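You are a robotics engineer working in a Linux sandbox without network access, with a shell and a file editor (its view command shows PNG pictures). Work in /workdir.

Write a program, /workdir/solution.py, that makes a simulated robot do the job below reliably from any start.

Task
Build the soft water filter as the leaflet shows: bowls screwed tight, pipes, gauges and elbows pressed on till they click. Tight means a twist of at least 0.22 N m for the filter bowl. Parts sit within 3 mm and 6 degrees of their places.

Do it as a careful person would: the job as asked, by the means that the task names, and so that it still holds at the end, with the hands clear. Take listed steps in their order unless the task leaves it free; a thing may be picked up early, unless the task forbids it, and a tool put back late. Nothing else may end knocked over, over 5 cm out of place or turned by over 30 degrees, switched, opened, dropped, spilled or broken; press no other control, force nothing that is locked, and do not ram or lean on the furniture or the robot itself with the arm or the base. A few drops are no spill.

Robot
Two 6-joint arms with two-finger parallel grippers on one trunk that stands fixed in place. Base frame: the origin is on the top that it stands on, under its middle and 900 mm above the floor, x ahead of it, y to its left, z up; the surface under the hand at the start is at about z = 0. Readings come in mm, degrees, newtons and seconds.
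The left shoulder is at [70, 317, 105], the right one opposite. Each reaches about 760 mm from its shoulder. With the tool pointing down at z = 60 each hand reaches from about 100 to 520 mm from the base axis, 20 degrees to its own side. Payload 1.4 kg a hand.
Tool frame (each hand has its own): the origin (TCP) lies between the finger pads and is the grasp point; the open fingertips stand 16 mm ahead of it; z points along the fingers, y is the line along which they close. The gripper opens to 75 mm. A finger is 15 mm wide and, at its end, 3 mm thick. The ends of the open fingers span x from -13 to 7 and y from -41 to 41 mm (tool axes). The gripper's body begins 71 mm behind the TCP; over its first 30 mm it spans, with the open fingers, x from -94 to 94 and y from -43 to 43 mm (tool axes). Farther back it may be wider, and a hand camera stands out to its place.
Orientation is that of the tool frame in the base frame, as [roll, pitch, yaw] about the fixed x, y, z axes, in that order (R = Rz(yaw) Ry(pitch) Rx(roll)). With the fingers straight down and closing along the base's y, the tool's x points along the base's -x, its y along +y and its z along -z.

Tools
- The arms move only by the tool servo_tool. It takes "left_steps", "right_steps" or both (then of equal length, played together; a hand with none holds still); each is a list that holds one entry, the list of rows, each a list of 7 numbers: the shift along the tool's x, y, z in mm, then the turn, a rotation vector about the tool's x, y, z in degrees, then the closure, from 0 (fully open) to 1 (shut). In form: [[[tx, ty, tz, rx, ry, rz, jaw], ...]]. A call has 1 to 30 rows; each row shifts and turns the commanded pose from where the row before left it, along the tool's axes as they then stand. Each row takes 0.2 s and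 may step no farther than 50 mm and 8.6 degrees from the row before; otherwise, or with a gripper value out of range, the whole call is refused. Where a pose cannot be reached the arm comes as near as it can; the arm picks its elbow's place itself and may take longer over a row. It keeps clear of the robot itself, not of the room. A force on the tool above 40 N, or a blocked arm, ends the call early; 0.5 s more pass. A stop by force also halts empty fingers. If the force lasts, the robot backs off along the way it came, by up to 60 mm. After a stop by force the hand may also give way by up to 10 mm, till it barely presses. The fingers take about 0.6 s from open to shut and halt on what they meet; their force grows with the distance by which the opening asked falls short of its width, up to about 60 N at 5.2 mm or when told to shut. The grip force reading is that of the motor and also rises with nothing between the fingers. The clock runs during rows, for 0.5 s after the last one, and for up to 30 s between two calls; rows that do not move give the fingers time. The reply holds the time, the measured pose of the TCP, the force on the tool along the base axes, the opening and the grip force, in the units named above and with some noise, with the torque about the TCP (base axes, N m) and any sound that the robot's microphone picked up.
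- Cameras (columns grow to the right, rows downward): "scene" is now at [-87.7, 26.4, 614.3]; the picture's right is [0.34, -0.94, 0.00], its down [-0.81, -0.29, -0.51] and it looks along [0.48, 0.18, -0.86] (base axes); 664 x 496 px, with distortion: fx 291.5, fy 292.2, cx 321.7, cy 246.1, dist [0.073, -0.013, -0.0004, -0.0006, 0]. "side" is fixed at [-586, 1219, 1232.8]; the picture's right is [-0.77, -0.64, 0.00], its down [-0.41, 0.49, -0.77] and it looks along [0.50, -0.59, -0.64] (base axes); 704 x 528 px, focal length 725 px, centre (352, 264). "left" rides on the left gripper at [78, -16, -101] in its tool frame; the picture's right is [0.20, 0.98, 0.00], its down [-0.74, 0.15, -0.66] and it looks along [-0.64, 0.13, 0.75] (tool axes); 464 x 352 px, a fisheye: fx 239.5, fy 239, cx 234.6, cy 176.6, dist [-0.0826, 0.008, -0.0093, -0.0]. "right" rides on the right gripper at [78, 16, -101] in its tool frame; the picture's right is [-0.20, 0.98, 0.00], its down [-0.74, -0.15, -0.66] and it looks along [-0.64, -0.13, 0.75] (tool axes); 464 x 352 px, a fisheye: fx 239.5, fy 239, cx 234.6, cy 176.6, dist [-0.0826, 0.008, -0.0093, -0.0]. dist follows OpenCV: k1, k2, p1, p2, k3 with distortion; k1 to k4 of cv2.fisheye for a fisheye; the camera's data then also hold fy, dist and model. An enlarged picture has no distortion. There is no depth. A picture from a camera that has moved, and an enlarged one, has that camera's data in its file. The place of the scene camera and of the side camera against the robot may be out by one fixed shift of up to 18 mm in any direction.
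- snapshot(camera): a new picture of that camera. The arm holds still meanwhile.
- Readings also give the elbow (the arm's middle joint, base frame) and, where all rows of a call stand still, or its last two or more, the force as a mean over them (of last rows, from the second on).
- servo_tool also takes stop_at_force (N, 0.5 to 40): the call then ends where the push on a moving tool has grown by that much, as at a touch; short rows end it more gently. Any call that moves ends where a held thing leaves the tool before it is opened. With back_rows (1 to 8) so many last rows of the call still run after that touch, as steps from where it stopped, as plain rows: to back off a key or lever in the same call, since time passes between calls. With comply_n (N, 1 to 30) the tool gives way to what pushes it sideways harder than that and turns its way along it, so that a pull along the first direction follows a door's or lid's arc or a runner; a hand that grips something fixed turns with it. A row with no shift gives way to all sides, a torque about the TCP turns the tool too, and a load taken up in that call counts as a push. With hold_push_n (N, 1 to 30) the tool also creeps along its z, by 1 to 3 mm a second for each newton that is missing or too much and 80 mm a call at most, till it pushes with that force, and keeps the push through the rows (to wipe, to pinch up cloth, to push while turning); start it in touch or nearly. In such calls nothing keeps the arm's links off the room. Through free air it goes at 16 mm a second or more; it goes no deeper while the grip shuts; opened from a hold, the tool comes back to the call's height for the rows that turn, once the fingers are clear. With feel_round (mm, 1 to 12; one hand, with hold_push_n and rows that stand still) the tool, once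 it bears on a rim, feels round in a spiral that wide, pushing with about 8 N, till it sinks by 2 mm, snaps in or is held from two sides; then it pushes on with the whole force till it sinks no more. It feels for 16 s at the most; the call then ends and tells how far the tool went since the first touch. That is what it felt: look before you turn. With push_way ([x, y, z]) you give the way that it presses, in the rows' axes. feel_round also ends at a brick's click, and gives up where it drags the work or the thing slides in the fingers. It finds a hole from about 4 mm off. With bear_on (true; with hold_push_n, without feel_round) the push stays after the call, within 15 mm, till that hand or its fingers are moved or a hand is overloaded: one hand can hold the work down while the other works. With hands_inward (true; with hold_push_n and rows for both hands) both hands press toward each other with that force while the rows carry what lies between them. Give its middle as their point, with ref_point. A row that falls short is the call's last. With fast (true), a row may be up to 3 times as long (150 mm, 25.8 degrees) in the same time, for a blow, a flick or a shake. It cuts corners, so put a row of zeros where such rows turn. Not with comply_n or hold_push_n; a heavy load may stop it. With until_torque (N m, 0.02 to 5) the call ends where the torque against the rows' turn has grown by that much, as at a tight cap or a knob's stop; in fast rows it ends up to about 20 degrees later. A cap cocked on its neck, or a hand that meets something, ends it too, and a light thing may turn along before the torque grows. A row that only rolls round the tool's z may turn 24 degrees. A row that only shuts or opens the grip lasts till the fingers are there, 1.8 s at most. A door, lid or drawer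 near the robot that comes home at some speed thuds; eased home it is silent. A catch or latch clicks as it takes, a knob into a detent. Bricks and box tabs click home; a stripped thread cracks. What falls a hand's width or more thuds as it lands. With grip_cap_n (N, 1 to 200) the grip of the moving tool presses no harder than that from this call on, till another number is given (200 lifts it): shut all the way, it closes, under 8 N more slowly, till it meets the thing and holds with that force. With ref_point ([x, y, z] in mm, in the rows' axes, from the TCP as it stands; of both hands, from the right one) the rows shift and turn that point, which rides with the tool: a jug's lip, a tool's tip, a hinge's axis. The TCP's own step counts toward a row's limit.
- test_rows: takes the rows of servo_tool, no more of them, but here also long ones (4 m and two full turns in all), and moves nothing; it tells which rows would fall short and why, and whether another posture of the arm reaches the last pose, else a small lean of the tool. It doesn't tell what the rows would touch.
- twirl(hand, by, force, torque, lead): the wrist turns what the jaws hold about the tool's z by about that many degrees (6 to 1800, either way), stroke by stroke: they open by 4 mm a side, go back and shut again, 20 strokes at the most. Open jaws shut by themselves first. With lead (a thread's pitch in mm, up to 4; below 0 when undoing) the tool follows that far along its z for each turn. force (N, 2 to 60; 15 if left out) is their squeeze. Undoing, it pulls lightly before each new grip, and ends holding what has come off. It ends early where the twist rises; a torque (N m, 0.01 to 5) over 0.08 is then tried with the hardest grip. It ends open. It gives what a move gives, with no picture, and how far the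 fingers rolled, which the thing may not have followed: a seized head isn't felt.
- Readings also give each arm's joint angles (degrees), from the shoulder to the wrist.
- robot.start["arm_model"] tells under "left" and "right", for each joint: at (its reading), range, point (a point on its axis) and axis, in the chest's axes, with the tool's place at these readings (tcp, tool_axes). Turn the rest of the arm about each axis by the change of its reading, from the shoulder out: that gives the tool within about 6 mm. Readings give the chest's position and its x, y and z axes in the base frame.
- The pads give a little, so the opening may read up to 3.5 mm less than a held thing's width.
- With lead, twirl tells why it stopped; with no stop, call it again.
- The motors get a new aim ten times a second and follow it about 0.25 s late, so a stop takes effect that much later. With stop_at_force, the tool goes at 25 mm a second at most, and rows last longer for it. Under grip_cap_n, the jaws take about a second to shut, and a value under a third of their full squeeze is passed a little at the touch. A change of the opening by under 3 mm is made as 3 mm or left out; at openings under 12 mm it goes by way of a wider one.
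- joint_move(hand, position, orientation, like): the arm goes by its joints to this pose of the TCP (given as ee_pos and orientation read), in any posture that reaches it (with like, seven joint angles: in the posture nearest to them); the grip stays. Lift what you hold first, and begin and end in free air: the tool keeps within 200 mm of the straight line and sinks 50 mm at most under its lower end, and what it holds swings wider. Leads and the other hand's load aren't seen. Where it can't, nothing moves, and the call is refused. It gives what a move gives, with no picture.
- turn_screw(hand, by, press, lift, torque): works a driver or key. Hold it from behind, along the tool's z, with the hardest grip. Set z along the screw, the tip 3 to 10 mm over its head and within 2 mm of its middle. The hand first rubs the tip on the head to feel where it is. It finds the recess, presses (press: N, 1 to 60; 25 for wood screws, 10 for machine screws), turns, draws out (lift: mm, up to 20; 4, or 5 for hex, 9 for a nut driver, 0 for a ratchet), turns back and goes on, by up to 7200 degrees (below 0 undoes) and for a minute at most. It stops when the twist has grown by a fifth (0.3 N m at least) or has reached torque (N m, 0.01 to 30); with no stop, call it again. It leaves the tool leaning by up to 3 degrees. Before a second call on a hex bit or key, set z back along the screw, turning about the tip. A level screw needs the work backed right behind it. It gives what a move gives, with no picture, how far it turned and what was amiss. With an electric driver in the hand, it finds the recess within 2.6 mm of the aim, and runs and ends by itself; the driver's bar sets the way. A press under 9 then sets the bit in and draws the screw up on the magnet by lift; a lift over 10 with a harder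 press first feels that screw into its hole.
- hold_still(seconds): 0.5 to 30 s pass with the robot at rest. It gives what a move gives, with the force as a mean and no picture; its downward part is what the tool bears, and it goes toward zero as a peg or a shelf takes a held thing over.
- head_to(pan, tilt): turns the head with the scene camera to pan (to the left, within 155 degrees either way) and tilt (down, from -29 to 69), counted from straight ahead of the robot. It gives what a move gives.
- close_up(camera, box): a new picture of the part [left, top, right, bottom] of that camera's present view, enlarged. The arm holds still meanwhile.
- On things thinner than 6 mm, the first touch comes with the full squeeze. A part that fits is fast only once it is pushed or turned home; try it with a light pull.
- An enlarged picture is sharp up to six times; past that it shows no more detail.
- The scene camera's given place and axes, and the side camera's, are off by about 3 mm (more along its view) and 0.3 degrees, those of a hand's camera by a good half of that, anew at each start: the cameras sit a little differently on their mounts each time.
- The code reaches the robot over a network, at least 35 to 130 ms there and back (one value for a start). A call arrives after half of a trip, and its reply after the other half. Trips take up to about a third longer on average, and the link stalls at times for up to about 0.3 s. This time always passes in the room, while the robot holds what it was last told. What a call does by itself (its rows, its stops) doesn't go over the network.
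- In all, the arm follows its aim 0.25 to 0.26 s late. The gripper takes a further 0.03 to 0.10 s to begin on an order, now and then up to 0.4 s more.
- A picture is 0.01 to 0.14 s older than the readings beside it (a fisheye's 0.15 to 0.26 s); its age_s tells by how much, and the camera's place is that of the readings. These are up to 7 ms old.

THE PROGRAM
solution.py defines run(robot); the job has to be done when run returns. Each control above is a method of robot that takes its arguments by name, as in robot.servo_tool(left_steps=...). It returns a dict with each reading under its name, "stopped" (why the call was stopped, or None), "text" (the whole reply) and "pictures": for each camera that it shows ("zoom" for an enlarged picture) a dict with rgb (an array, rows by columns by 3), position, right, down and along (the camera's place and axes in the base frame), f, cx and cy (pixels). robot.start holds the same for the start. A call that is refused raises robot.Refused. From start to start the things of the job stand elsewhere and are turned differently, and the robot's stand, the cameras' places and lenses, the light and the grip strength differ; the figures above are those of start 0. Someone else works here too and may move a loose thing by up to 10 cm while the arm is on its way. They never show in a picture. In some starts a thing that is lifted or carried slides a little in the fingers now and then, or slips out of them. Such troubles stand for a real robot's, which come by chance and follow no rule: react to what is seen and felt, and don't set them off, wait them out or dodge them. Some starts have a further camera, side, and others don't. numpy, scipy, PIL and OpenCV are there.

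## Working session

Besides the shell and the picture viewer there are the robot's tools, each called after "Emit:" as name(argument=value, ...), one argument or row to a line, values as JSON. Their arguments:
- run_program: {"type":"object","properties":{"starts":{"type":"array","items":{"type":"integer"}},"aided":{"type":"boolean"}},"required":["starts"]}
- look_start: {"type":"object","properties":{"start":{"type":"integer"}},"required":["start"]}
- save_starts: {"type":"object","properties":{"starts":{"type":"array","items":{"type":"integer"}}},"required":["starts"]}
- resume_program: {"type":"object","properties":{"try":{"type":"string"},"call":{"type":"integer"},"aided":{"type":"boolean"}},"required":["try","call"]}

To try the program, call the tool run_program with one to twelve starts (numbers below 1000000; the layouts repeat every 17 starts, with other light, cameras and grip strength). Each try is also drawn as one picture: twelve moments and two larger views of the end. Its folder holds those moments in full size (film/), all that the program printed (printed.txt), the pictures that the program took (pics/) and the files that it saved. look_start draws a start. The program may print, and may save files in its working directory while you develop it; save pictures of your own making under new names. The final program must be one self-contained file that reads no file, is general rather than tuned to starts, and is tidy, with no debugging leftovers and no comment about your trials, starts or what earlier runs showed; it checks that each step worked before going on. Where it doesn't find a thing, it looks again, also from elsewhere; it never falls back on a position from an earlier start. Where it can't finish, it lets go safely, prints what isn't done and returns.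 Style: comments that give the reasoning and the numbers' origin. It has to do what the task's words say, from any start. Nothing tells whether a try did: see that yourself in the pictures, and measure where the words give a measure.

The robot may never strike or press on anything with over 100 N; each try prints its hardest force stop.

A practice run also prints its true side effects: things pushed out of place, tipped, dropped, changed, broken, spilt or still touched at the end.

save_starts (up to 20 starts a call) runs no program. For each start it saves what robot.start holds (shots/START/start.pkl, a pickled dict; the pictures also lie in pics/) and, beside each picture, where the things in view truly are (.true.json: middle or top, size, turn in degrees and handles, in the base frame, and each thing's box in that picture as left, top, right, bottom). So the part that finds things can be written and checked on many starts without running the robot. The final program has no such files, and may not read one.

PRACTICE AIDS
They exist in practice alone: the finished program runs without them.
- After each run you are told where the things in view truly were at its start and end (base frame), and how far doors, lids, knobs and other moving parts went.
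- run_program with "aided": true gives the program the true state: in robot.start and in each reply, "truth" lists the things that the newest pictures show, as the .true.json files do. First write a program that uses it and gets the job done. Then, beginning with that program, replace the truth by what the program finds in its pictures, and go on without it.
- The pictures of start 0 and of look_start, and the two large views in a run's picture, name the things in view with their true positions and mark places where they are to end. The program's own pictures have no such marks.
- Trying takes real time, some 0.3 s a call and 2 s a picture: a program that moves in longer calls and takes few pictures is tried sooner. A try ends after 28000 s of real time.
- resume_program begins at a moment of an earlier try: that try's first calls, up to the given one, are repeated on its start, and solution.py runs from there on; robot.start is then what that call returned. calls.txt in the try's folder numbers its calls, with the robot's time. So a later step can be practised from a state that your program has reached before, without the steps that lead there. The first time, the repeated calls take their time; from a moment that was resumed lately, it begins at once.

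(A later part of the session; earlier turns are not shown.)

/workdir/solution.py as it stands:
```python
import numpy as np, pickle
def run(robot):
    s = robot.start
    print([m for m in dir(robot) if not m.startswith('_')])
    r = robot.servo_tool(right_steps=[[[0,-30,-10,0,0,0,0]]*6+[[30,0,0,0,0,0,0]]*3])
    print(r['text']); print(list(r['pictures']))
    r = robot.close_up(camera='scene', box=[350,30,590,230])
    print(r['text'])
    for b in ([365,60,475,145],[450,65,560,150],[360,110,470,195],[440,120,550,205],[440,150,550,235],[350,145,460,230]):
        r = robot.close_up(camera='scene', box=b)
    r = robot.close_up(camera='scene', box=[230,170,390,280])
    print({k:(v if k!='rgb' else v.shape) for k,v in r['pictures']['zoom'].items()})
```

View /workdir/runs/002_start0/film.png

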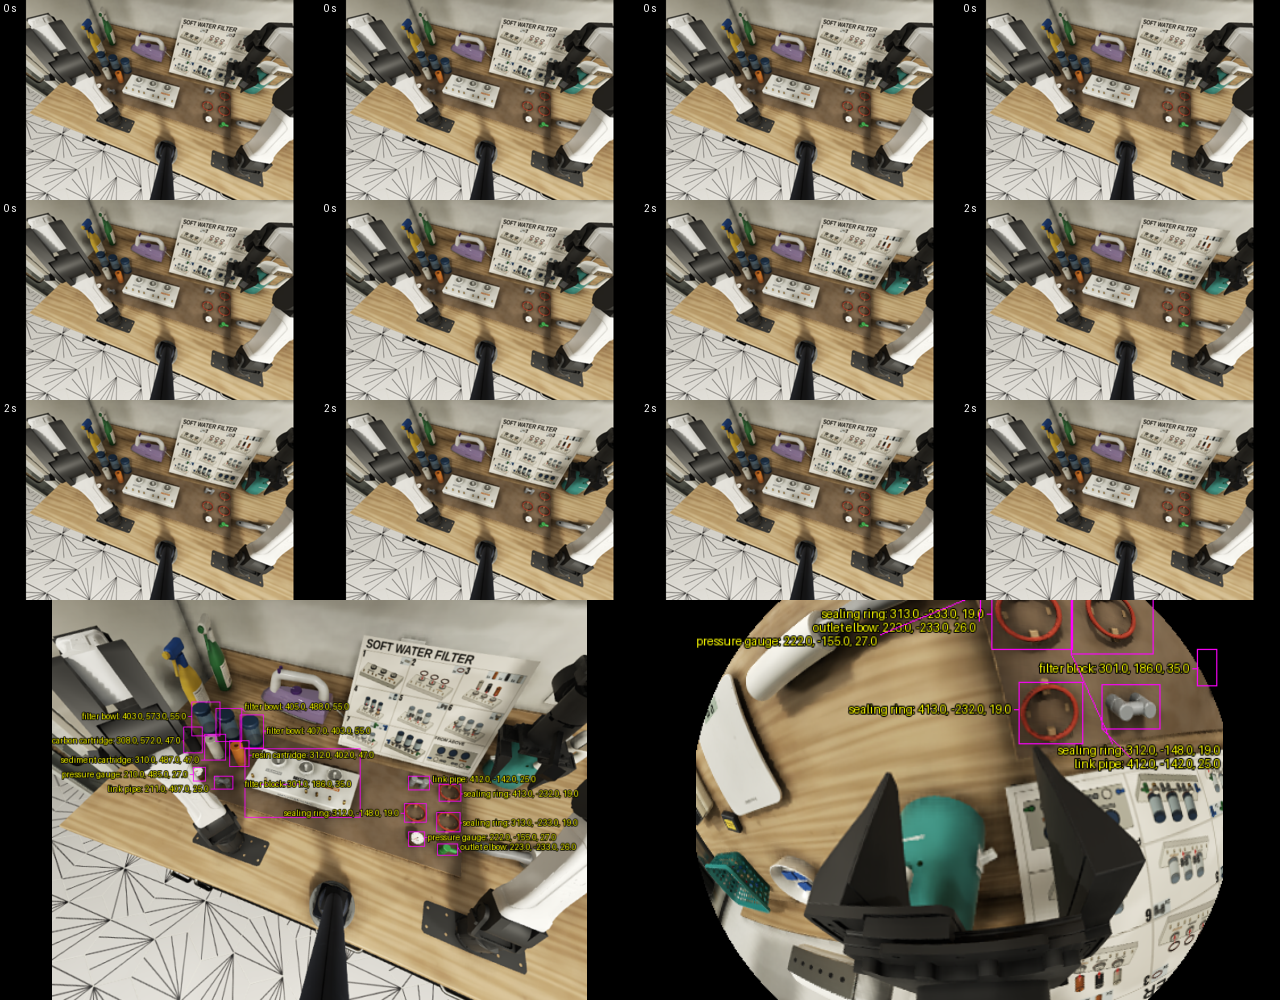

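View /workdir/runs/002_start0/pics/002_zoom.png

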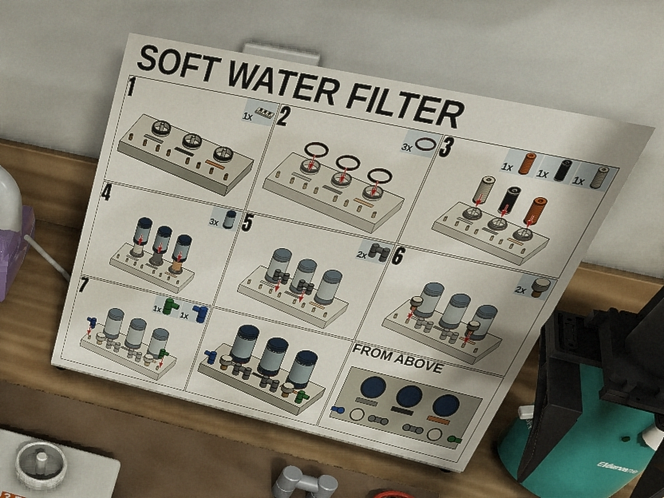

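View /workdir/runs/002_start0/pics/003_zoom.png

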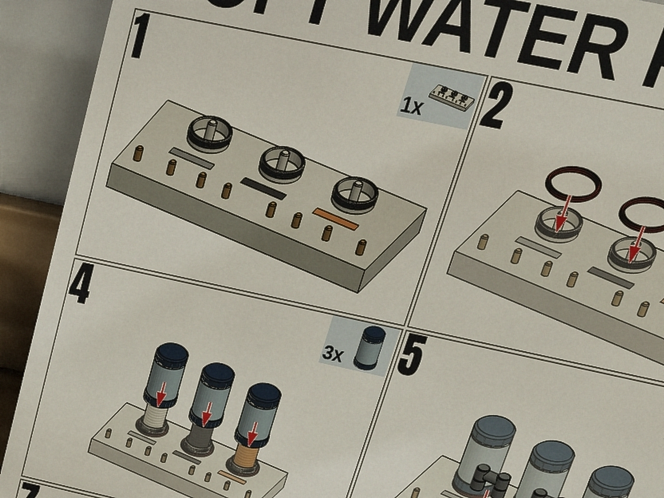

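View /workdir/runs/002_start0/pics/004_zoom.png

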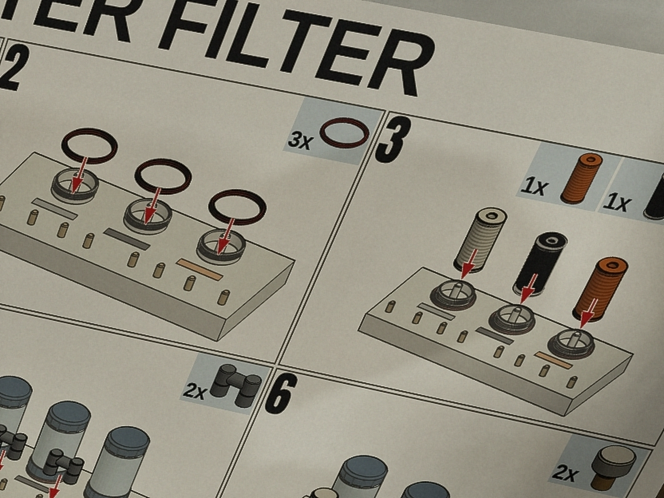

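View /workdir/runs/002_start0/pics/005_zoom.png

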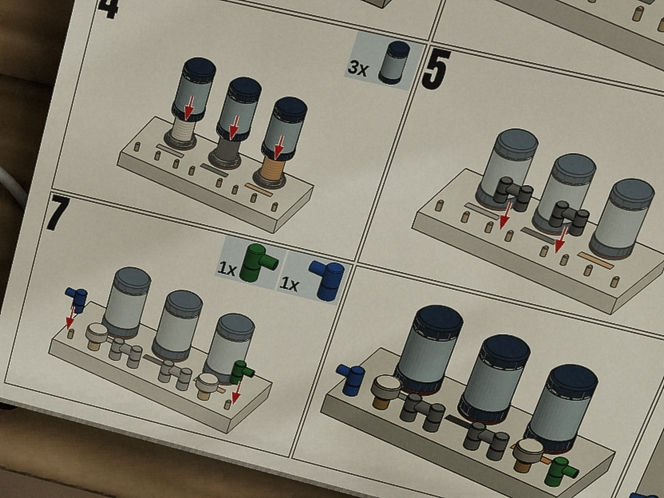

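View /workdir/runs/002_start0/pics/006_zoom.png

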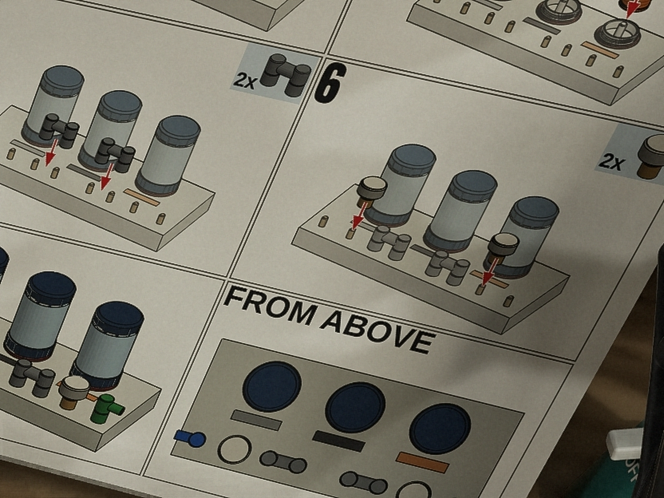

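View /workdir/runs/002_start0/pics/009_zoom.png

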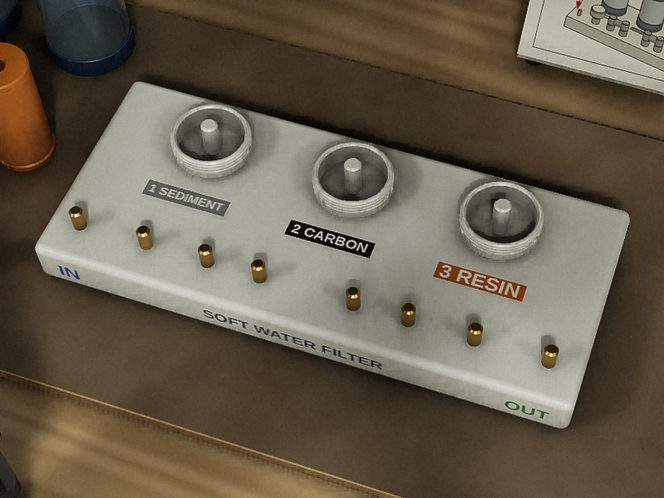

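```bash
mkdir -p /workdir/dev; cd /workdir/dev; cat > kin.py <<'EOF'
import numpy as np, pickle
from scipy.spatial.transform import Rotation as Rot
def rv(v): return Rot.from_rotvec(v).as_matrix()
class Arm:
    def __init__(s, m, chest):
        k=[0,1,3,4,5,6]
        s.at=np.array(m['at'])[k]; s.rng=np.array(m['range'])[k]
        s.pt=np.array(m['point'])[k]+chest; s.ax=np.array(m['axis'])[k]; s.ax/=np.linalg.norm(s.ax,axis=1)[:,None]
        s.tcp=np.array(m['tcp'])+chest; s.R0=Rot.from_matrix(np.array(m['tool_axes']).T).as_matrix()
    def fk(s,q,jac=False):
        R=np.eye(3); t=np.zeros(3); P=[];A=[]
        for i in range(6):
            P.append(R@s.pt[i]+t); A.append(R@s.ax[i])
            Ri=rv(s.ax[i]*np.radians(q[i]-s.at[i])); t=t+R@(s.pt[i]-Ri@s.pt[i]); R=R@Ri
        p=R@s.tcp+t; Rt=R@s.R0
        if not jac: return p,Rt
        P=np.array(P);A=np.array(A)
        return p,Rt,np.vstack([np.cross(A,p-P).T,A.T]),P,A
    def ik(s,p,R,q0=None):
        q=np.array(s.at if q0 is None else q0,float)
        for it in range(60):
            pp,RR,J,_,_=s.fk(q,True)
            e=np.r_[p-pp,200*Rot.from_matrix(R@RR.T).as_rotvec()]
            if np.linalg.norm(e)<0.01: return q,True
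            J=J.copy();J[3:]*=200
            d=np.degrees(np.linalg.solve(J.T@J+25*np.eye(6),J.T@e))
            q=q+d*min(1,20/np.abs(d).max())
        return q,False
    def margin(s,q): return np.minimum(q-s.rng[:,0],s.rng[:,1]-q)
def down(yaw=0,pitch=0):
    "fingers down; yaw about z; pitch>0 leans the fingers forward (away from the camera side)"
    return rv(np.array([0,0,np.radians(yaw)]))@rv(np.array([0,-np.radians(pitch),0]))@np.diag([-1.,1,-1])
def load(i=0):
    s=pickle.load(open(f'/workdir/shots/{i}/start.pkl','rb'))
    return {h:Arm(s['arm_model'][h],np.array(s['chest position'])) for h in ('left','right')},s
if __name__=='__main__':
    A,s=load()
    a=A['left']
    print(a.fk(a.at))
    for pitch in (0,10,20,30,45):
      print('pitch',pitch)
      for r in (150,200,250,300,350,400,450,480,500,520,550,600,650,700):
        ok=[]
        q0=None
        for z in range(10,330,10):
            q,good=a.ik(np.array([60+r,300,z]),down(0,pitch),[0,20,80,60,90,0])
            if good and a.margin(q).min()>0: ok.append(z)
        print(r,(ok[0],ok[-1]) if ok else None,end='; ')
      print()
EOF
python3 kin.py
```

```text
(array([161.5, 541.2, 127.2]), array([[-0.99999735, -0.00129216, -0.00190526],
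       [-0.00130774,  0.99996554,  0.00819847],
       [ 0.0018946 ,  0.00820094, -0.99996458]]))
pitch 0
150 (10, 160); 200 (10, 170); 250 (10, 170); 300 (10, 160); 350 (10, 140); 400 (10, 110); 450 (10, 50); 480 None; 500 None; 520 None; 550 None; 600 None; 650 None; 700 None; 
pitch 10
150 (10, 190); 200 (10, 210); 250 (10, 210); 300 (10, 210); 350 (10, 190); 400 (10, 170); 450 (10, 120); 480 (10, 80); 500 (10, 40); 520 None; 550 None; 600 None; 650 None; 700 None; 
pitch 20
150 (10, 220); 200 (10, 250); 250 (10, 250); 300 (10, 250); 350 (10, 250); 400 (10, 220); 450 (10, 190); 480 (10, 160); 500 (10, 130); 520 (10, 100); 550 (10, 20); 600 None; 650 None; 700 None; 
pitch 30
150 (10, 260); 200 (10, 290); 250 (10, 300); 300 (10, 300); 350 (10, 300); 400 (10, 280); 450 (10, 250); 480 (10, 220); 500 (10, 200); 520 (10, 170); 550 (10, 130); 600 (10, 10); 650 None; 700 None; 
pitch 45
150 (10, 320); 200 (10, 320); 250 (10, 320); 300 (10, 320); 350 (10, 320); 400 (10, 320); 450 (10, 320); 480 (10, 300); 500 (10, 290); 520 (10, 270); 550 (10, 240); 600 (10, 170); 650 (10, 60); 700 None; 
```

```bash
cd /workdir/dev; cat > base.py <<'EOF'
import numpy as np, pickle, time
from scipy.spatial.transform import Rotation as Rot
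np.set_printoptions(precision=1,suppress=True,linewidth=160)
def rv(v): return Rot.from_rotvec(v).as_matrix()
def down(yaw=0,pitch=0):
    return rv(np.array([0,0,np.radians(yaw)]))@rv(np.array([0,-np.radians(pitch),0]))@np.diag([-1.,1,-1])
class Dev:
    def __init__(s,robot):
        s.r=robot; s.last=robot.start; s.log=[]; s.jaw={'left':0,'right':0}; s.log.append(('start',{},robot.start))
    def call(s,name,**k):
        r=getattr(s.r,name)(**k); s.log.append((name,k,r))
        if 'left_ee_pos' in r: s.last=r
        extra=[l for l in r['text'].split('\n') if not l.startswith(('left_','right_','chest','head pan','clock','left joints','right joints')) and 'times; it has' not in l]
        if extra or r.get('stopped'): print('   !',len(s.log)-1,name,r.get('stopped'),extra)
        return r
    def pose(s,h):
        return np.array(s.last[h+'_ee_pos']),Rot.from_euler('xyz',s.last[h+'_orientation'],degrees=True).as_matrix()
    def rows(s,h,p,R,step=30,ang=7,tail=0):
        p0,R0=s.pose(h); w=Rot.from_matrix(R0.T@R).as_rotvec(); d=np.array(p)-p0
        n=int(max(1,np.ceil(np.linalg.norm(d)/step),np.ceil(np.degrees(np.linalg.norm(w))/ang)))
        return [[*map(float,(R0@rv(w*i/n)).T@d/n),*map(float,np.degrees(w)/n),s.jaw[h]] for i in range(n)]+[[0,0,0,0,0,0,s.jaw[h]]]*tail
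    def go(s,h,p,R,it=1,say=True,step=30,ang=7,**k):
        for i in range(it):
            r=s.call('servo_tool',**{h+'_steps':[s.rows(h,p,R,step,ang)]},**k)
            q,Q=s.pose(h)
            if say: print(len(s.log)-1,h,'go',np.array(p),'err',q-p,np.degrees(Rot.from_matrix(Q@R.T).as_rotvec()),'F',r[h+'_force'],r[h+'_wrist_torque'],'w',r[h+'_width'])
        return r
    def save(s): pickle.dump(s.log,open('log.pkl','wb'))
EOF
cat > e1.py <<'EOF'
def run(robot):
    d=Dev(robot)
    print(robot.start.get('truth'))
    h='left'
    d.go(h,[170,500,170],down(0,10))
    d.go(h,[230,200,150],down(0,0),it=3)
    for i in range(3):
        r=d.call('servo_tool',left_steps=[[[0,0,0,0,0,0,0]]]); print(d.pose(h)[0])
    d.call('snapshot',camera='left')
    d.call('close_up',camera='left',box=[100,0,370,200])
    for ax in range(3):
      for sg in (1,-1):
        out=[]
        for i in range(5):
            row=[0]*7; row[ax]=sg*1.0
            r=d.call('servo_tool',left_steps=[[row]]); out.append(d.pose(h)[0])
        print(ax,sg,*out)
    for p,R in (([350,180,130],down(0,0)),([350,270,100],down(0,0)),([300,180,100],down(0,0)),([330,180,130],down(0,20)),([330,180,140],down(-60,10)),([330,180,140],down(60,10))):
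        d.go(h,p,R,it=2)
        d.call('snapshot',camera='left')
        d.call('close_up',camera='left',box=[100,30,370,230])
    h='right'
    d.go(h,[320,-190,100],down(20,0),it=2)
    d.call('snapshot',camera='right')
    d.call('close_up',camera='right',box=[100,30,370,230])
    d.go(h,[230,-190,90],down(20,0),it=2)
    d.call('snapshot',camera='right')
    d.call('close_up',camera='right',box=[100,30,370,230])
    r=d.call('snapshot',camera='scene')
    print(list(r))
    d.save()
EOF
cat base.py e1.py > ../solution.py
```

```text
(no output)
```

Emit:
run_program(
  starts=[3],
  aided=true,
)

```text
start 3: the program ran to its end; ended at 53 s after 72 calls; force stops 0; side effects: none; picture: runs/003_start3/film.png
truly, at the start (base frame, mm): filter block middle [335.0, 180.0, 35.0], turned -90.0 degrees; sealing ring middle [340.0, -155.0, 19.0], turned -90.0 degrees; sediment cartridge middle [350.0, 480.0, 47.0], turned -90.0 degrees; sealing ring middle [340.0, -240.0, 19.0], turned -90.0 degrees; carbon cartridge middle [350.0, 565.0, 47.0], turned -90.0 degrees; sealing ring middle [440.0, -240.0, 19.0], turned -90.0 degrees; resin cartridge middle [350.0, 395.0, 47.0], turned -90.0 degrees; filter bowl middle [445.0, 395.0, 55.0], turned -90.0 degrees; filter bowl middle [445.0, 480.0, 55.0], turned -90.0 degrees; filter bowl middle [445.0, 565.0, 55.0], turned -90.0 degrees; inlet elbow middle [250.0, 558.0, 26.0], turned -90.0 degrees; outlet elbow middle [250.0, -238.0, 26.0], turned -90.0 degrees; pressure gauge middle [250.0, 480.0, 27.0], turned -90.0 degrees; link pipe middle [250.0, 402.0, 25.0], turned -90.0 degrees; pressure gauge middle [250.0, -160.0, 27.0], turned -90.0 degrees; link pipe middle [440.0, -150.0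, 25.0], turned -90.0 degrees
truly, at the end (base frame, mm): filter block middle [335.0, 180.0, 35.0], turned -90.0 degrees; sealing ring middle [340.0, -155.0, 19.0], turned -90.0 degrees; sediment cartridge middle [350.0, 480.0, 47.0], turned -90.0 degrees; sealing ring middle [340.0, -240.0, 19.0], turned -90.0 degrees; carbon cartridge middle [350.0, 565.0, 47.0], turned -90.0 degrees; sealing ring middle [440.0, -240.0, 19.0], turned -90.0 degrees; resin cartridge middle [350.0, 395.0, 47.0], turned -90.0 degrees; filter bowl middle [445.0, 395.0, 55.0], turned -90.0 degrees; filter bowl middle [445.0, 480.0, 55.0], turned -90.0 degrees; filter bowl middle [445.0, 565.0, 55.0], turned -90.0 degrees; inlet elbow middle [250.0, 558.0, 26.0], turned -90.0 degrees; outlet elbow middle [250.0, -238.0, 26.0], turned -90.0 degrees; link pipe middle [250.0, 402.0, 25.0], turned -90.0 degrees; pressure gauge middle [250.0, -160.0, 27.0], turned -90.0 degrees; link pipe middle [440.0, -150.0, 25.0], turned -90.0 degrees; brown project board middle [345.0, 160.0, 9.0], turned -90.0 degrees
31.1 200.2 150.5] [231.6 201.3 150.5] [231.7 201.8 150.5] [231.9 202.7 150.6] [232.2 202.9 150.7]
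1 -1 [232.3 202.6 150.6] [232.  202.2 150.7] [231.7 202.1 150.8] [231.6 201.7 150.8] [231.4 200.9 150.5]
2 1 [231.4 201.  150.5] [231.8 200.4 150.3] [232.6 200.  150. ] [233.1 199.5 149.8] [233.4 199.6 149.3]
2 -1 [233.3 199.5 149. ] [233.2 199.6 149.1] [233.1 199.7 149.1] [232.6 199.9 149.2] [231.6 199.9 149.2]
40 left go [350 180 130] err [-0.3 -1.6  2.3] [ 0.1 -0.7  0.1] F [-2.4, -1.4, -1.5] [0.03, -0.02, 0.01] w 75.0
41 left go [350 180 130] err [ 0.5 -0.1  0.2] [ 0.   0.4 -0.2] F [-1.9, -0.1, -1.0] [0.01, -0.02, 0.01] w 75.0
   ! 42 snapshot None ['taken']
44 left go [350 270 100] err [ 2.  -1.1 -2.9] [ 0.   0.7 -0.1] F [2.3, -0.7, 0.6] [0.05, 0.05, 0.01] w 75.0
45 left go [350 270 100] err [-0.2 -0.1  0. ] [ 0. -0. -0.] F [2.0, -1.0, 0.0] [0.01, 0.05, 0.01] w 75.0
   ! 46 snapshot None ['taken']
48 left go [300 180 100] err [0.9 0.5 1. ] [-0.3 -0.1 -0.1] F [0.4, 0.1, -0.3] [0.01, -0.03, -0.04] w 75.0
49 left go [300 180 100] err [-0.7  0.   0.2] [-0.3 -0.   0.2] F [1.9, -1.2, 0.2] [0.03, 0.03, -0.03] w 75.0
   ! 50 snapshot None ['taken']
52 left go [330 180 130] err [-0.8 -0.8  0.5] [ 0.3  0.3 -0.3] F [0.6, -0.1, 0.4] [-0.02, 0.05, -0.01] w 75.0
53 left go [330 180 130] err [-0.3 -0.5 -0.1] [-0.  -0.2 -0.1] F [1.5, -0.3, 0.3] [0.03, -0.01, -0.01] w 75.0
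   ! 54 snapshot None ['taken']
56 left go [330 180 140] err [-0.6  3.5  0.1] [-0.1 -0.8  1. ] F [-1.2, 0.6, -0.7] [0.02, -0.01, -0.01] w 75.0
57 left go [330 180 140] err [-0.3  0.8  0.1] [0.4 0.  0.1] F [-2.2, 1.2, -2.3] [-0.01, -0.06, 0.0] w 75.0
   ! 58 snapshot None ['taken']
60 left go [330 180 140] err [ 0.  -4.2 -0.8] [-0.7  0.5 -1.4] F [0.5, -0.7, 0.8] [-0.03, 0.05, -0.03] w 75.0
61 left go [330 180 140] err [ 1.  -0.6 -0.7] [ 0.2  0.3 -0. ] F [0.2, 0.1, 0.2] [0.03, 0.03, -0.05] w 75.0
   ! 62 snapshot None ['taken']
64 right go [ 320 -190  100] err [ 1.4 -0.2 -1.1] [ 0.2  0.5 -0.8] F [1.6, 0.9, 0.2] [0.0, 0.01, -0.02] w 75.0
65 right go [ 320 -190  100] err [-0.2  0.5 -0.5] [0.1 0.  0.1] F [1.8, 1.2, 0.5] [-0.02, 0.01, 0.01] w 75.0
   ! 66 snapshot None ['taken']
68 right go [ 230 -190   90] err [-0.8 -0.8  0.7] [-0.1 -0.1  0.8] F [1.2, 0.2, 0.9] [0.0, 0.0, 0.01] w 75.0
69 right go [ 230 -190   90] err [-0.3 -0.9  0.7] [-0.1 -0.3 -0.2] F [-0.8, -0.1, -0.5] [-0.03, 0.0, 0.04] w 75.0
   ! 70 snapshot None ['taken']
   ! 72 snapshot None ['taken']
['stopped', 'text', 'taken', 'truth', 'pictures']
```

```bash
cd /workdir; ls runs/003_start3 runs/003_start3/pics | tr '\n' ' '; tail -n +2 runs/003_start3/printed.txt | head -14 | cut -c1-220
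cat > dev/mont.py <<'EOF'
import sys,cv2,numpy as np
def mont(files,out,cols=3,w=None):
    ims=[cv2.imread(f) if isinstance(f,str) else f for f in files]
    if w: ims=[cv2.resize(i,(w,int(i.shape[0]*w/i.shape[1])),interpolation=cv2.INTER_AREA if w<i.shape[1] else cv2.INTER_CUBIC) for i in ims]
    H=max(i.shape[0] for i in ims);W=max(i.shape[1] for i in ims)
    M=np.zeros((H*((len(ims)+cols-1)//cols),W*min(cols,len(ims)),3),np.uint8)
    for k,(i,f) in enumerate(zip(ims,files)):
        y,x=k//cols*H,k%cols*W
        M[y:y+i.shape[0],x:x+i.shape[1]]=i
        if isinstance(f,str): cv2.putText(M,f.split('/')[-1][:-4],(x+3,y+14),0,0.45,(0,255,255),1)
    cv2.imwrite(out,M)
if __name__=='__main__':
    mont(sys.argv[3:],'/workdir/m.png',int(sys.argv[1]),int(sys.argv[2]) or None)
EOF
python3 dev/mont.py 3 0 $(ls runs/003_start3/pics/0[0-7]*_left.png runs/003_start3/pics/0[6-7]*_right.png | tail -n +2)
```

```text
runs/003_start3: calls.txt film film.png log.pkl pics printed.txt solution.py  runs/003_start3/pics: 000_left.json 000_left.png 000_right.json 000_right.png 000_scene.json 000_scene.png 000_side.json 000_side.png 009_left.json 009_left.png 010_zoom.json 010_zoom.png 048_left.json 048_left.png 049_zoom.json 049_zoom.png 052_left.json 052_left.png 053_zoom.json 053_zoom.png 057_left.json 057_left.png 058_zoom.json 058_zoom.png 061_left.json 061_left.png 062_zoom.json 062_zoom.png 066_left.json 066_left.png 067_zoom.json 067_zoom.png 071_left.json 071_left.png 072_zoom.json 072_zoom.png 075_right.json 075_right.png 076_zoom.json 076_zoom.png 079_right.json 079_right.png 080_zoom.json 080_zoom.png 081_scene.json 081_scene.png 1 left go [170 500 170] err [-2.4  0.3 -4.2] [-0.5  0.6 -0.3] F [-0.1, 0.8, -1.3] [0.07, 0.0, 0.02] w 75.0
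2 left go [230 200 150] err [0.5 1.5 1.3] [ 0.3 -0.3  0.3] F [-0.3, -0.5, -0.6] [-0.04, 0.02, -0.05] w 75.0
3 left go [230 200 150] err [ 0.8 -0.1  0.1] [ 0.4 -0.  -0. ] F [-0.2, 0.9, -1.0] [-0.01, -0.01, 0.0] w 75.0
4 left go [230 200 150] err [ 1.2 -0.4  0.2] [ 0.3 -0.1  0. ] F [0.0, -0.3, 0.1] [0.04, 0.07, 0.0] w 75.0
[231.2 199.6 150.2]
[231.2 199.6 150.2]
[231.2 199.6 150.2]
   ! 8 snapshot None ['taken']
0 1 [231.6 199.7 150.3] [231.6 199.4 150.3] [231.4 199.2 150.3] [230.5 199.2 150.8] [230.  198.7 150.7]
0 -1 [230.  198.8 150.7] [230.2 198.9 150.6] [230.3 199.1 150.6] [230.6 199.4 150.6] [230.8 199.5 150.5]
1 1 [231.1 200.2 150.5] [231.6 201.3 150.5] [231.7 201.8 150.5] [231.9 202.7 150.6] [232.2 202.9 150.7]
1 -1 [232.3 202.6 150.6] [232.  202.2 150.7] [231.7 202.1 150.8] [231.6 201.7 150.8] [231.4 200.9 150.5]
2 1 [231.4 201.  150.5] [231.8 200.4 150.3] [232.6 200.  150. ] [233.1 199.5 149.8] [233.4 199.6 149.3]
2 -1 [233.3 199.5 149. ] [233.2 199.6 149.1] [233.1 199.7 149.1] [232.6 199.9 149.2] [231.6 199.9 149.2]
```

View /workdir/m.png

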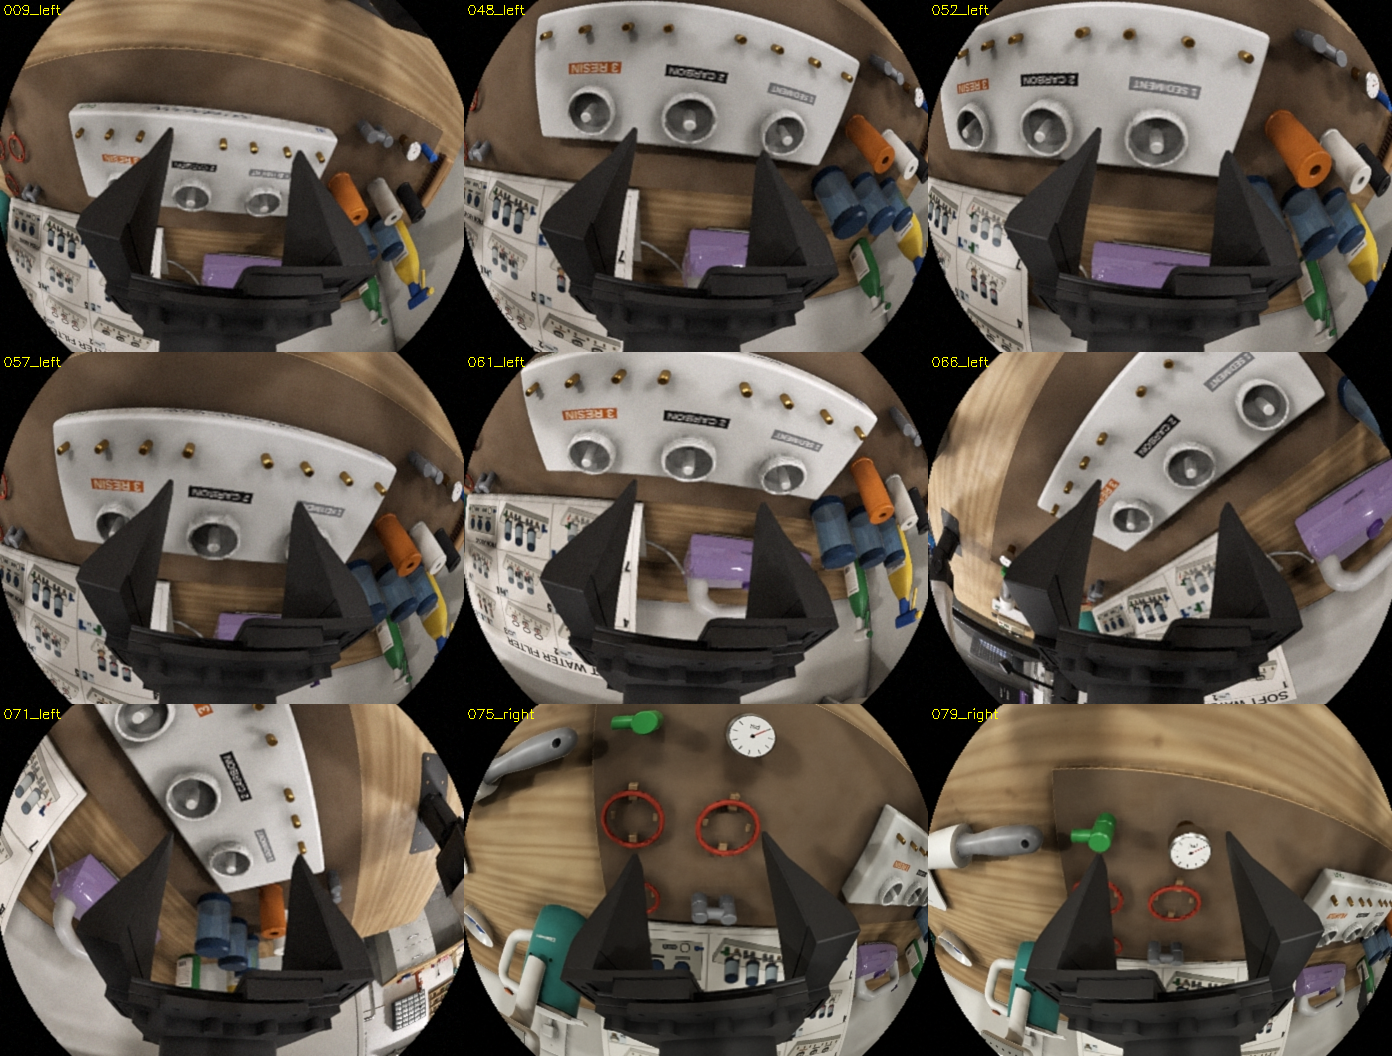

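```bash
cd /workdir; P=runs/003_start3/pics; python3 dev/mont.py 3 0 $P/049_zoom.png $P/053_zoom.png $P/058_zoom.png $P/076_zoom.png $P/080_zoom.png $P/010_zoom.png; cat $P/053_zoom.json; echo; cat $P/052_left.json; python3 -c "
import pickle
L=pickle.load(open('runs/003_start3/log.pkl','rb'))
print(L[42][2]['text']); print(L[42][2]['truth'][:3]); print(L[41][2].keys()); print(L[41][2]['text']); print(L[43][2].keys())"
```

```text
{"position": [271.6, 253.4, 200.8], "right": [-0.203, 0.9791, 0.0003], "down": [0.738, 0.1528, 0.6572], "along": [0.6436, 0.1337, -0.7537], "f": 277.1, "cx": 230.8, "cy": 321.3, "age_s": 0.26}
{"position": [271.8, 253.4, 200.9], "right": [-0.203, 0.9791, 0.0003], "down": [0.738, 0.1528, 0.6572], "along": [0.6435, 0.1336, -0.7537], "f": 239.5, "cx": 234.6, "cy": 176.6, "fy": 239.0, "dist": [-0.0826, 0.008, -0.0093, -0.0], "model": "fisheye", "age_s": 0.233}taken
[{'name': 'filter block', 'centre': [335.0, 180.0, 35.0], 'size': [320.0, 140.0, 52.0], 'yaw': -90.0, 'tilt': 0, 'foot_top_z': [9.0, 61.0]}, {'name': 'sealing ring', 'centre': [340.0, -155.0, 19.0], 'size': [58.0, 58.0, 5.0], 'yaw': -90.0, 'tilt': 0, 'foot_top_z': [16.0, 21.0]}, {'name': 'sediment cartridge', 'centre': [350.0, 480.0, 47.0], 'size': [38.0, 36.0, 75.0], 'yaw': -90.0, 'tilt': 0, 'foot_top_z': [9.0, 84.0]}]
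dict_keys(['stopped', 'text', 'clock', 'left_ee_pos', 'left_orientation', 'left_force', 'left_wrist_torque', 'left_width', 'left_grasp_force', 'left_joint angles', 'left_elbow', 'right_ee_pos', 'right_orientation', 'right_force', 'right_wrist_torque', 'right_width', 'right_grasp_force', 'right_joint angles', 'right_elbow', "left joints allow a turn about the tool's z of", 'chest position', 'chest axes', 'head pan, tilt', 'truth', 'pictures'])
clock: 33.1
left_ee_pos: [350.5, 179.9, 130.2]
left_orientation: [-180.0, -0.4, 179.8]
left_force: [-1.9, -0.1, -1.0]
left_wrist_torque: [0.01, -0.02, 0.01]
left_width: 75.0
left_grasp_force: 0.1
left_joint angles: [19.7, 18.9, 0.0, 81.4, 80.1, 89.9, 19.5]
left_elbow: [159.0, 264.1, 355.0]
right_ee_pos: [385.7, -221.8, 125.3]
right_orientation: [180.0, -1.2, -179.9]
right_force: [0.5, -0.8, -0.2]
right_wrist_torque: [0.01, 0.02, 0.01]
right_width: 75.0
right_grasp_force: 0.1
right_joint angles: [11.8, 25.0, 0.0, 74.2, 82.0, 89.7, 11.8]
right_elbow: [188.9, -273.0, 344.1]
left joints allow a turn about the tool's z of: [140.0, -100.0]
chest position: [-0.0, 0.1, 104.9]
chest axes: [[1.0, 0.0, 0.0], [0.0, 1.0, 0.0], [0.0, 0.0, 1.0]]
head pan, tilt: [14.6, 53.6]
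dict_keys(['stopped', 'text', '1.16 times; it has an f, cx and cy of its own', 'truth', 'pictures'])
```

View /workdir/m.png

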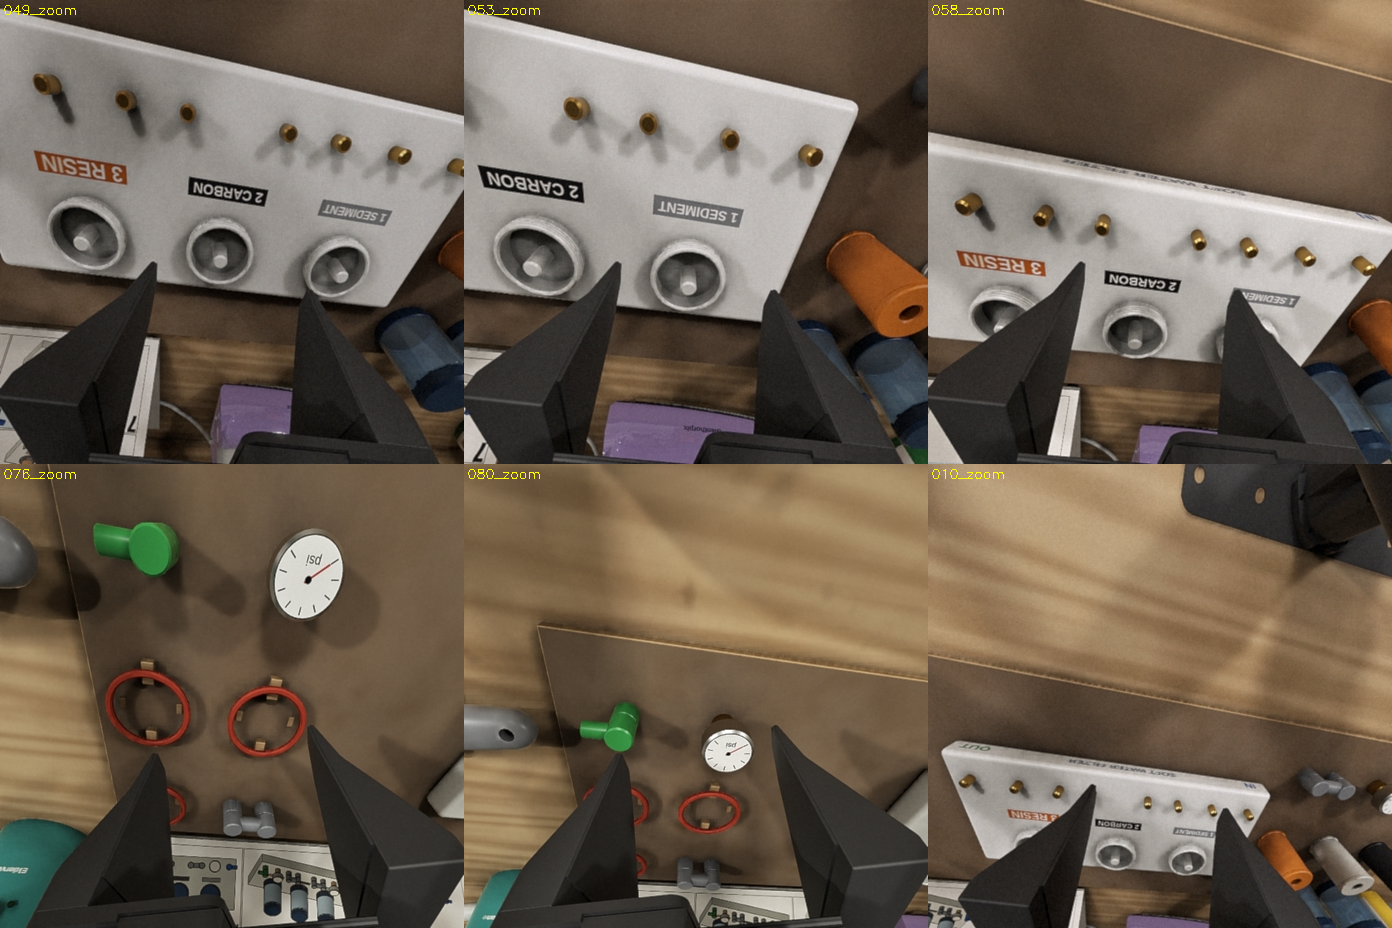

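```bash
cd /workdir/dev; cat >> base.py <<'EOF'
import cv2
def camR(p): return Rot.from_matrix(np.array([p['right'],p['down'],p['along']]).T).as_matrix()
def proj_c(p,Xc):
    Xc=np.atleast_2d(Xc); x=Xc[:,0]/Xc[:,2]; y=Xc[:,1]/Xc[:,2]; m=p.get('model')
    if m=='fisheye':
        r=np.hypot(Xc[:,0],Xc[:,1])+1e-9; t=np.arctan2(r,Xc[:,2]); k=p['dist']
        td=t*(1+k[0]*t**2+k[1]*t**4+k[2]*t**6+k[3]*t**8); x=Xc[:,0]/r*td; y=Xc[:,1]/r*td
    elif m=='radial':
        k1,k2,p1,p2,k3=p['dist']; r2=x*x+y*y; g=1+k1*r2+k2*r2**2+k3*r2**3
        x,y=x*g+2*p1*x*y+p2*(r2+2*x*x),y*g+p1*(r2+2*y*y)+2*p2*x*y
    return np.c_[p['f']*x+p['cx'],p.get('fy',p['f'])*y+p['cy']]
def proj(p,X): return proj_c(p,(np.atleast_2d(X)-p['position'])@camR(p))
def zoom(d,cam,X,half):
    if cam in('left','right'):
        p=dict(d.r.start['pictures'][cam]); s=d.r.start
        R0=Rot.from_euler('xyz',s[cam+'_orientation'],degrees=True).as_matrix(); p0=np.array(s[cam+'_ee_pos'])
        p1,R1=d.pose(cam)
        X=R0@(R1.T@(np.array(X)-p1))+p0
    else: p=d.scene
    u=proj(p,X)[0]; h=half*p['f']/np.linalg.norm(np.array(X)-p['position']); H,W=p['rgb'].shape[:2]
    box=[int(max(0,u[0]-h)),int(max(0,u[1]-h)),int(min(W,u[0]+h)),int(min(H,u[1]+h))]
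    return d.call('close_up',camera=cam,box=box)
EOF
sed -i "s/and 'times; it has' not in l\]/and 'times; it has' not in l and l!='taken']/" base.py
cat > e2.py <<'EOF'
def run(robot):
    d=Dev(robot); d.scene=robot.start['pictures']['scene']
    h='left'
    d.go(h,[230,480,90],down(0,25),it=2)
    zoom(d,h,[350,480,45],70); zoom(d,h,[350,395,45],55);zoom(d,h,[250,480,25],35); zoom(d,h,[250,402,25],45); zoom(d,h,[250,558,25],40)
    d.go(h,[230,400,140],down(0,25))
    d.go(h,[370,340,110],down(35,45),it=2)
    zoom(d,h,[445,395,55],75)
    d.go(h,[380,340,150],down(35,30))
    d.go(h,[450,395,150],down(15,20),it=2)
    zoom(d,h,[445,395,80],65)
    d.go(h,[380,250,150],down(0,30))
    d.go(h,[370,180,85],down(0,40),it=2)
    zoom(d,h,[370,180,45],40); zoom(d,h,[295,210,45],30)
    d.go(h,[420,180,90],down(0,0),it=2)
    zoom(d,h,[370,180,45],40)
    d.go(h,[290,210,75],down(0,45),it=2)
    zoom(d,h,[290,210,45],30)
    d.go(h,[200,300,150],down(0,0))
    h='right'
    d.go(h,[340,-155,55],down(0,45),it=2)
    zoom(d,h,[340,-155,15],45)
    d.go(h,[380,-155,60],down(0,0),it=2)
    zoom(d,h,[340,-155,15],45); zoom(d,h,[440,-150,25],40)
    d.go(h,[260,-160,100],down(0,20))
    d.go(h,[240,-200,65],down(0,50),it=2)
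    zoom(d,h,[250,-160,25],35); zoom(d,h,[250,-238,25],35)
    d.go(h,[240,-200,130],down(0,20))
    for X,hf in (([335,180,40],190),([445,480,55],150),([350,480,45],130),([340,-190,20],130)):
        zoom(d,'scene',X,hf)
    d.save()
EOF
cat base.py e2.py > ../solution.py
```

```text
(no output)
```

Emit:
run_program(
  starts=[3],
)

```text
start 3: the program ran to its end; ended at 33 s after 44 calls; force stops 0; side effects: none; picture: runs/004_start3/film.png
truly, at the start (base frame, mm): filter block middle [335.0, 180.0, 35.0], turned -90.0 degrees; sealing ring middle [340.0, -155.0, 19.0], turned -90.0 degrees; sediment cartridge middle [350.0, 480.0, 47.0], turned -90.0 degrees; sealing ring middle [340.0, -240.0, 19.0], turned -90.0 degrees; carbon cartridge middle [350.0, 565.0, 47.0], turned -90.0 degrees; sealing ring middle [440.0, -240.0, 19.0], turned -90.0 degrees; resin cartridge middle [350.0, 395.0, 47.0], turned -90.0 degrees; filter bowl middle [445.0, 395.0, 55.0], turned -90.0 degrees; filter bowl middle [445.0, 480.0, 55.0], turned -90.0 degrees; filter bowl middle [445.0, 565.0, 55.0], turned -90.0 degrees; inlet elbow middle [250.0, 558.0, 26.0], turned -90.0 degrees; outlet elbow middle [250.0, -238.0, 26.0], turned -90.0 degrees; pressure gauge middle [250.0, 480.0, 27.0], turned -90.0 degrees; link pipe middle [250.0, 402.0, 25.0], turned -90.0 degrees; pressure gauge middle [250.0, -160.0, 27.0], turned -90.0 degrees; link pipe middle [440.0, -150.0, 25.0], turned -90.0 degrees
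truly, at the end (base frame, mm): filter block middle [335.0, 180.0, 35.0], turned -90.0 degrees; sealing ring middle [340.0, -155.0, 19.0], turned -90.0 degrees; sediment cartridge middle [350.0, 480.0, 47.0], turned -90.0 degrees; sealing ring middle [340.0, -240.0, 19.0], turned -90.0 degrees; carbon cartridge middle [350.0, 565.0, 47.0], turned -90.0 degrees; sealing ring middle [440.0, -240.0, 19.0], turned -90.0 degrees; resin cartridge middle [350.0, 395.0, 47.0], turned -90.0 degrees; filter bowl middle [445.0, 395.0, 55.0], turned -90.0 degrees; filter bowl middle [445.0, 480.0, 55.0], turned -90.0 degrees; filter bowl middle [445.0, 565.0, 55.0], turned -90.0 degrees; inlet elbow middle [250.0, 558.0, 26.0], turned -90.0 degrees; outlet elbow middle [250.0, -238.0, 26.0], turned -90.0 degrees; pressure gauge middle [250.0, 480.0, 27.0], turned -90.0 degrees; link pipe middle [250.0, 402.0, 25.0], turned -90.0 degrees; pressure gauge middle [250.0, -160.0, 27.0], turned -90.0 degrees; link pipe middle [440.0, -150.0, 25.0], turned -90.0 degrees
0. ] [ 0.  -0.  -0.1] F [0.2, 0.2, 0.2] [-0.05, 0.04, -0.03] w 75.0
8 left go [230 400 140] err [ 1.  -1.6 -4.7] [-0.5 -0.5  0.1] F [-0.6, 0.7, -1.3] [-0.01, -0.03, -0.02] w 75.0
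9 left go [370 340 110] err [-5.6  1.8 -0.3] [ 0.2  0.8 -0.2] F [-1.7, 0.9, 0.1] [-0.01, 0.04, -0.03] w 75.0
10 left go [370 340 110] err [ 0.8 -0.8  0.6] [-0.1  0.1 -0. ] F [-1.4, 1.4, -0.4] [-0.03, 0.07, -0.03] w 75.0
12 left go [380 340 150] err [ 3.7 -0.8  3.1] [ 0.5 -1.4  0. ] F [-1.8, -0.1, -1.6] [-0.01, -0.03, 0.02] w 75.0
13 left go [450 395 150] err [-0.5 -0.8  2.4] [ 0.4 -0.1  0.3] F [-1.8, -0.2, -0.5] [0.01, -0.04, 0.04] w 75.0
14 left go [450 395 150] err [0.4 0.7 1.7] [-0.2 -0.2  0.2] F [-0.2, 0.2, -1.0] [-0.04, 0.03, 0.04] w 75.0
16 left go [380 250 150] err [ 0.6  1.1 -2.7] [-0.7  1.  -0.6] F [1.8, 0.4, 1.6] [0.01, 0.02, -0.03] w 75.0
17 left go [370 180  85] err [2.4 0.  2.9] [ 0.2 -0.2 -0.2] F [0.3, 0.4, 0.8] [-0.02, 0.07, -0.04] w 75.0
18 left go [370 180  85] err [-1.3 -0.1 -2.2] [ 0.2  0.2 -0.1] F [0.8, -0.1, 0.8] [0.04, 0.06, -0.03] w 75.0
21 left go [420 180  90] err [-2.3  1.4  1.4] [ 0.1 -0.9  0.6] F [-2.6, 0.7, -1.8] [0.02, 0.0, 0.01] w 75.0
22 left go [420 180  90] err [-0.1  0.6 -0.7] [ 0.2 -0.1  0.1] F [-3.3, 0.5, -1.4] [0.03, -0.03, 0.01] w 75.0
24 left go [290 210  75] err [ 2.2 -2.5  0.6] [-0.2  1.2 -0.6] F [0.3, 0.1, 1.1] [-0.01, 0.04, -0.03] w 75.0
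25 left go [290 210  75] err [-0.9  0.4  0.3] [-0.3  0.1  0.1] F [0.4, 1.0, 0.4] [0.03, 0.02, -0.03] w 75.0
27 left go [200 300 150] err [-2.8  0.2 -3.4] [ 0.4 -0.6  0.6] F [-1.8, -1.0, -0.4] [0.02, 0.01, 0.01] w 75.0
28 right go [ 340 -155   55] err [ 1.5 -0.4  0.1] [-0.3  0.7  0.1] F [1.8, 1.4, 1.2] [-0.05, 0.06, 0.04] w 75.0
29 right go [ 340 -155   55] err [-2.1  0.6 -1.3] [-0.   0.   0.1] F [2.9, -0.2, 0.6] [-0.03, -0.02, 0.03] w 75.0
31 right go [ 380 -155   60] err [-1.6  0.   2.7] [-0.  -1.3 -0.2] F [-2.5, -0.9, -0.1] [0.03, -0.03, -0.02] w 75.0
32 right go [ 380 -155   60] err [ 1.   0.7 -0.3] [0.1 0.2 0.3] F [-1.9, -1.5, -1.4] [-0.02, 0.01, -0.02] w 75.0
35 right go [ 260 -160  100] err [4.9 0.2 0.1] [ 0.6  0.5 -0.2] F [1.1, 1.1, 0.4] [0.0, 0.03, 0.02] w 75.0
36 right go [ 240 -200   65] err [-2.9 -1.1  2.3] [-0.5  0.4  0.4] F [-0.5, 1.2, 1.1] [-0.03, 0.05, 0.05] w 75.0
37 right go [ 240 -200   65] err [-1.9 -0.7 -1.1] [-0.3 -0.   0. ] F [-0.2, -0.1, -0.2] [-0.01, 0.04, 0.05] w 75.0
40 right go [ 240 -200  130] err [ 0.1 -0.4 -3.4] [ 0.4 -0.8 -0.8] F [-1.9, -1.3, -2.1] [0.04, 0.02, 0.0] w 75.0
```

```bash
cd /workdir; P=runs/004_start3/pics; ls $P/*zoom.png | tr '\n' ' '; python3 dev/mont.py 4 0 $(ls $P/*zoom.png | head -8); cp m.png m1.png;  python3 dev/mont.py 4 0 $(ls $P/*zoom.png | tail -n +9 | head -8)
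```

```text
runs/004_start3/pics/003_zoom.png runs/004_start3/pics/004_zoom.png runs/004_start3/pics/005_zoom.png runs/004_start3/pics/006_zoom.png runs/004_start3/pics/007_zoom.png runs/004_start3/pics/012_zoom.png runs/004_start3/pics/016_zoom.png runs/004_start3/pics/021_zoom.png runs/004_start3/pics/022_zoom.png runs/004_start3/pics/025_zoom.png runs/004_start3/pics/029_zoom.png runs/004_start3/pics/034_zoom.png runs/004_start3/pics/037_zoom.png runs/004_start3/pics/038_zoom.png runs/004_start3/pics/043_zoom.png runs/004_start3/pics/044_zoom.png runs/004_start3/pics/046_zoom.png runs/004_start3/pics/047_zoom.png runs/004_start3/pics/048_zoom.png runs/004_start3/pics/049_zoom.png 
```

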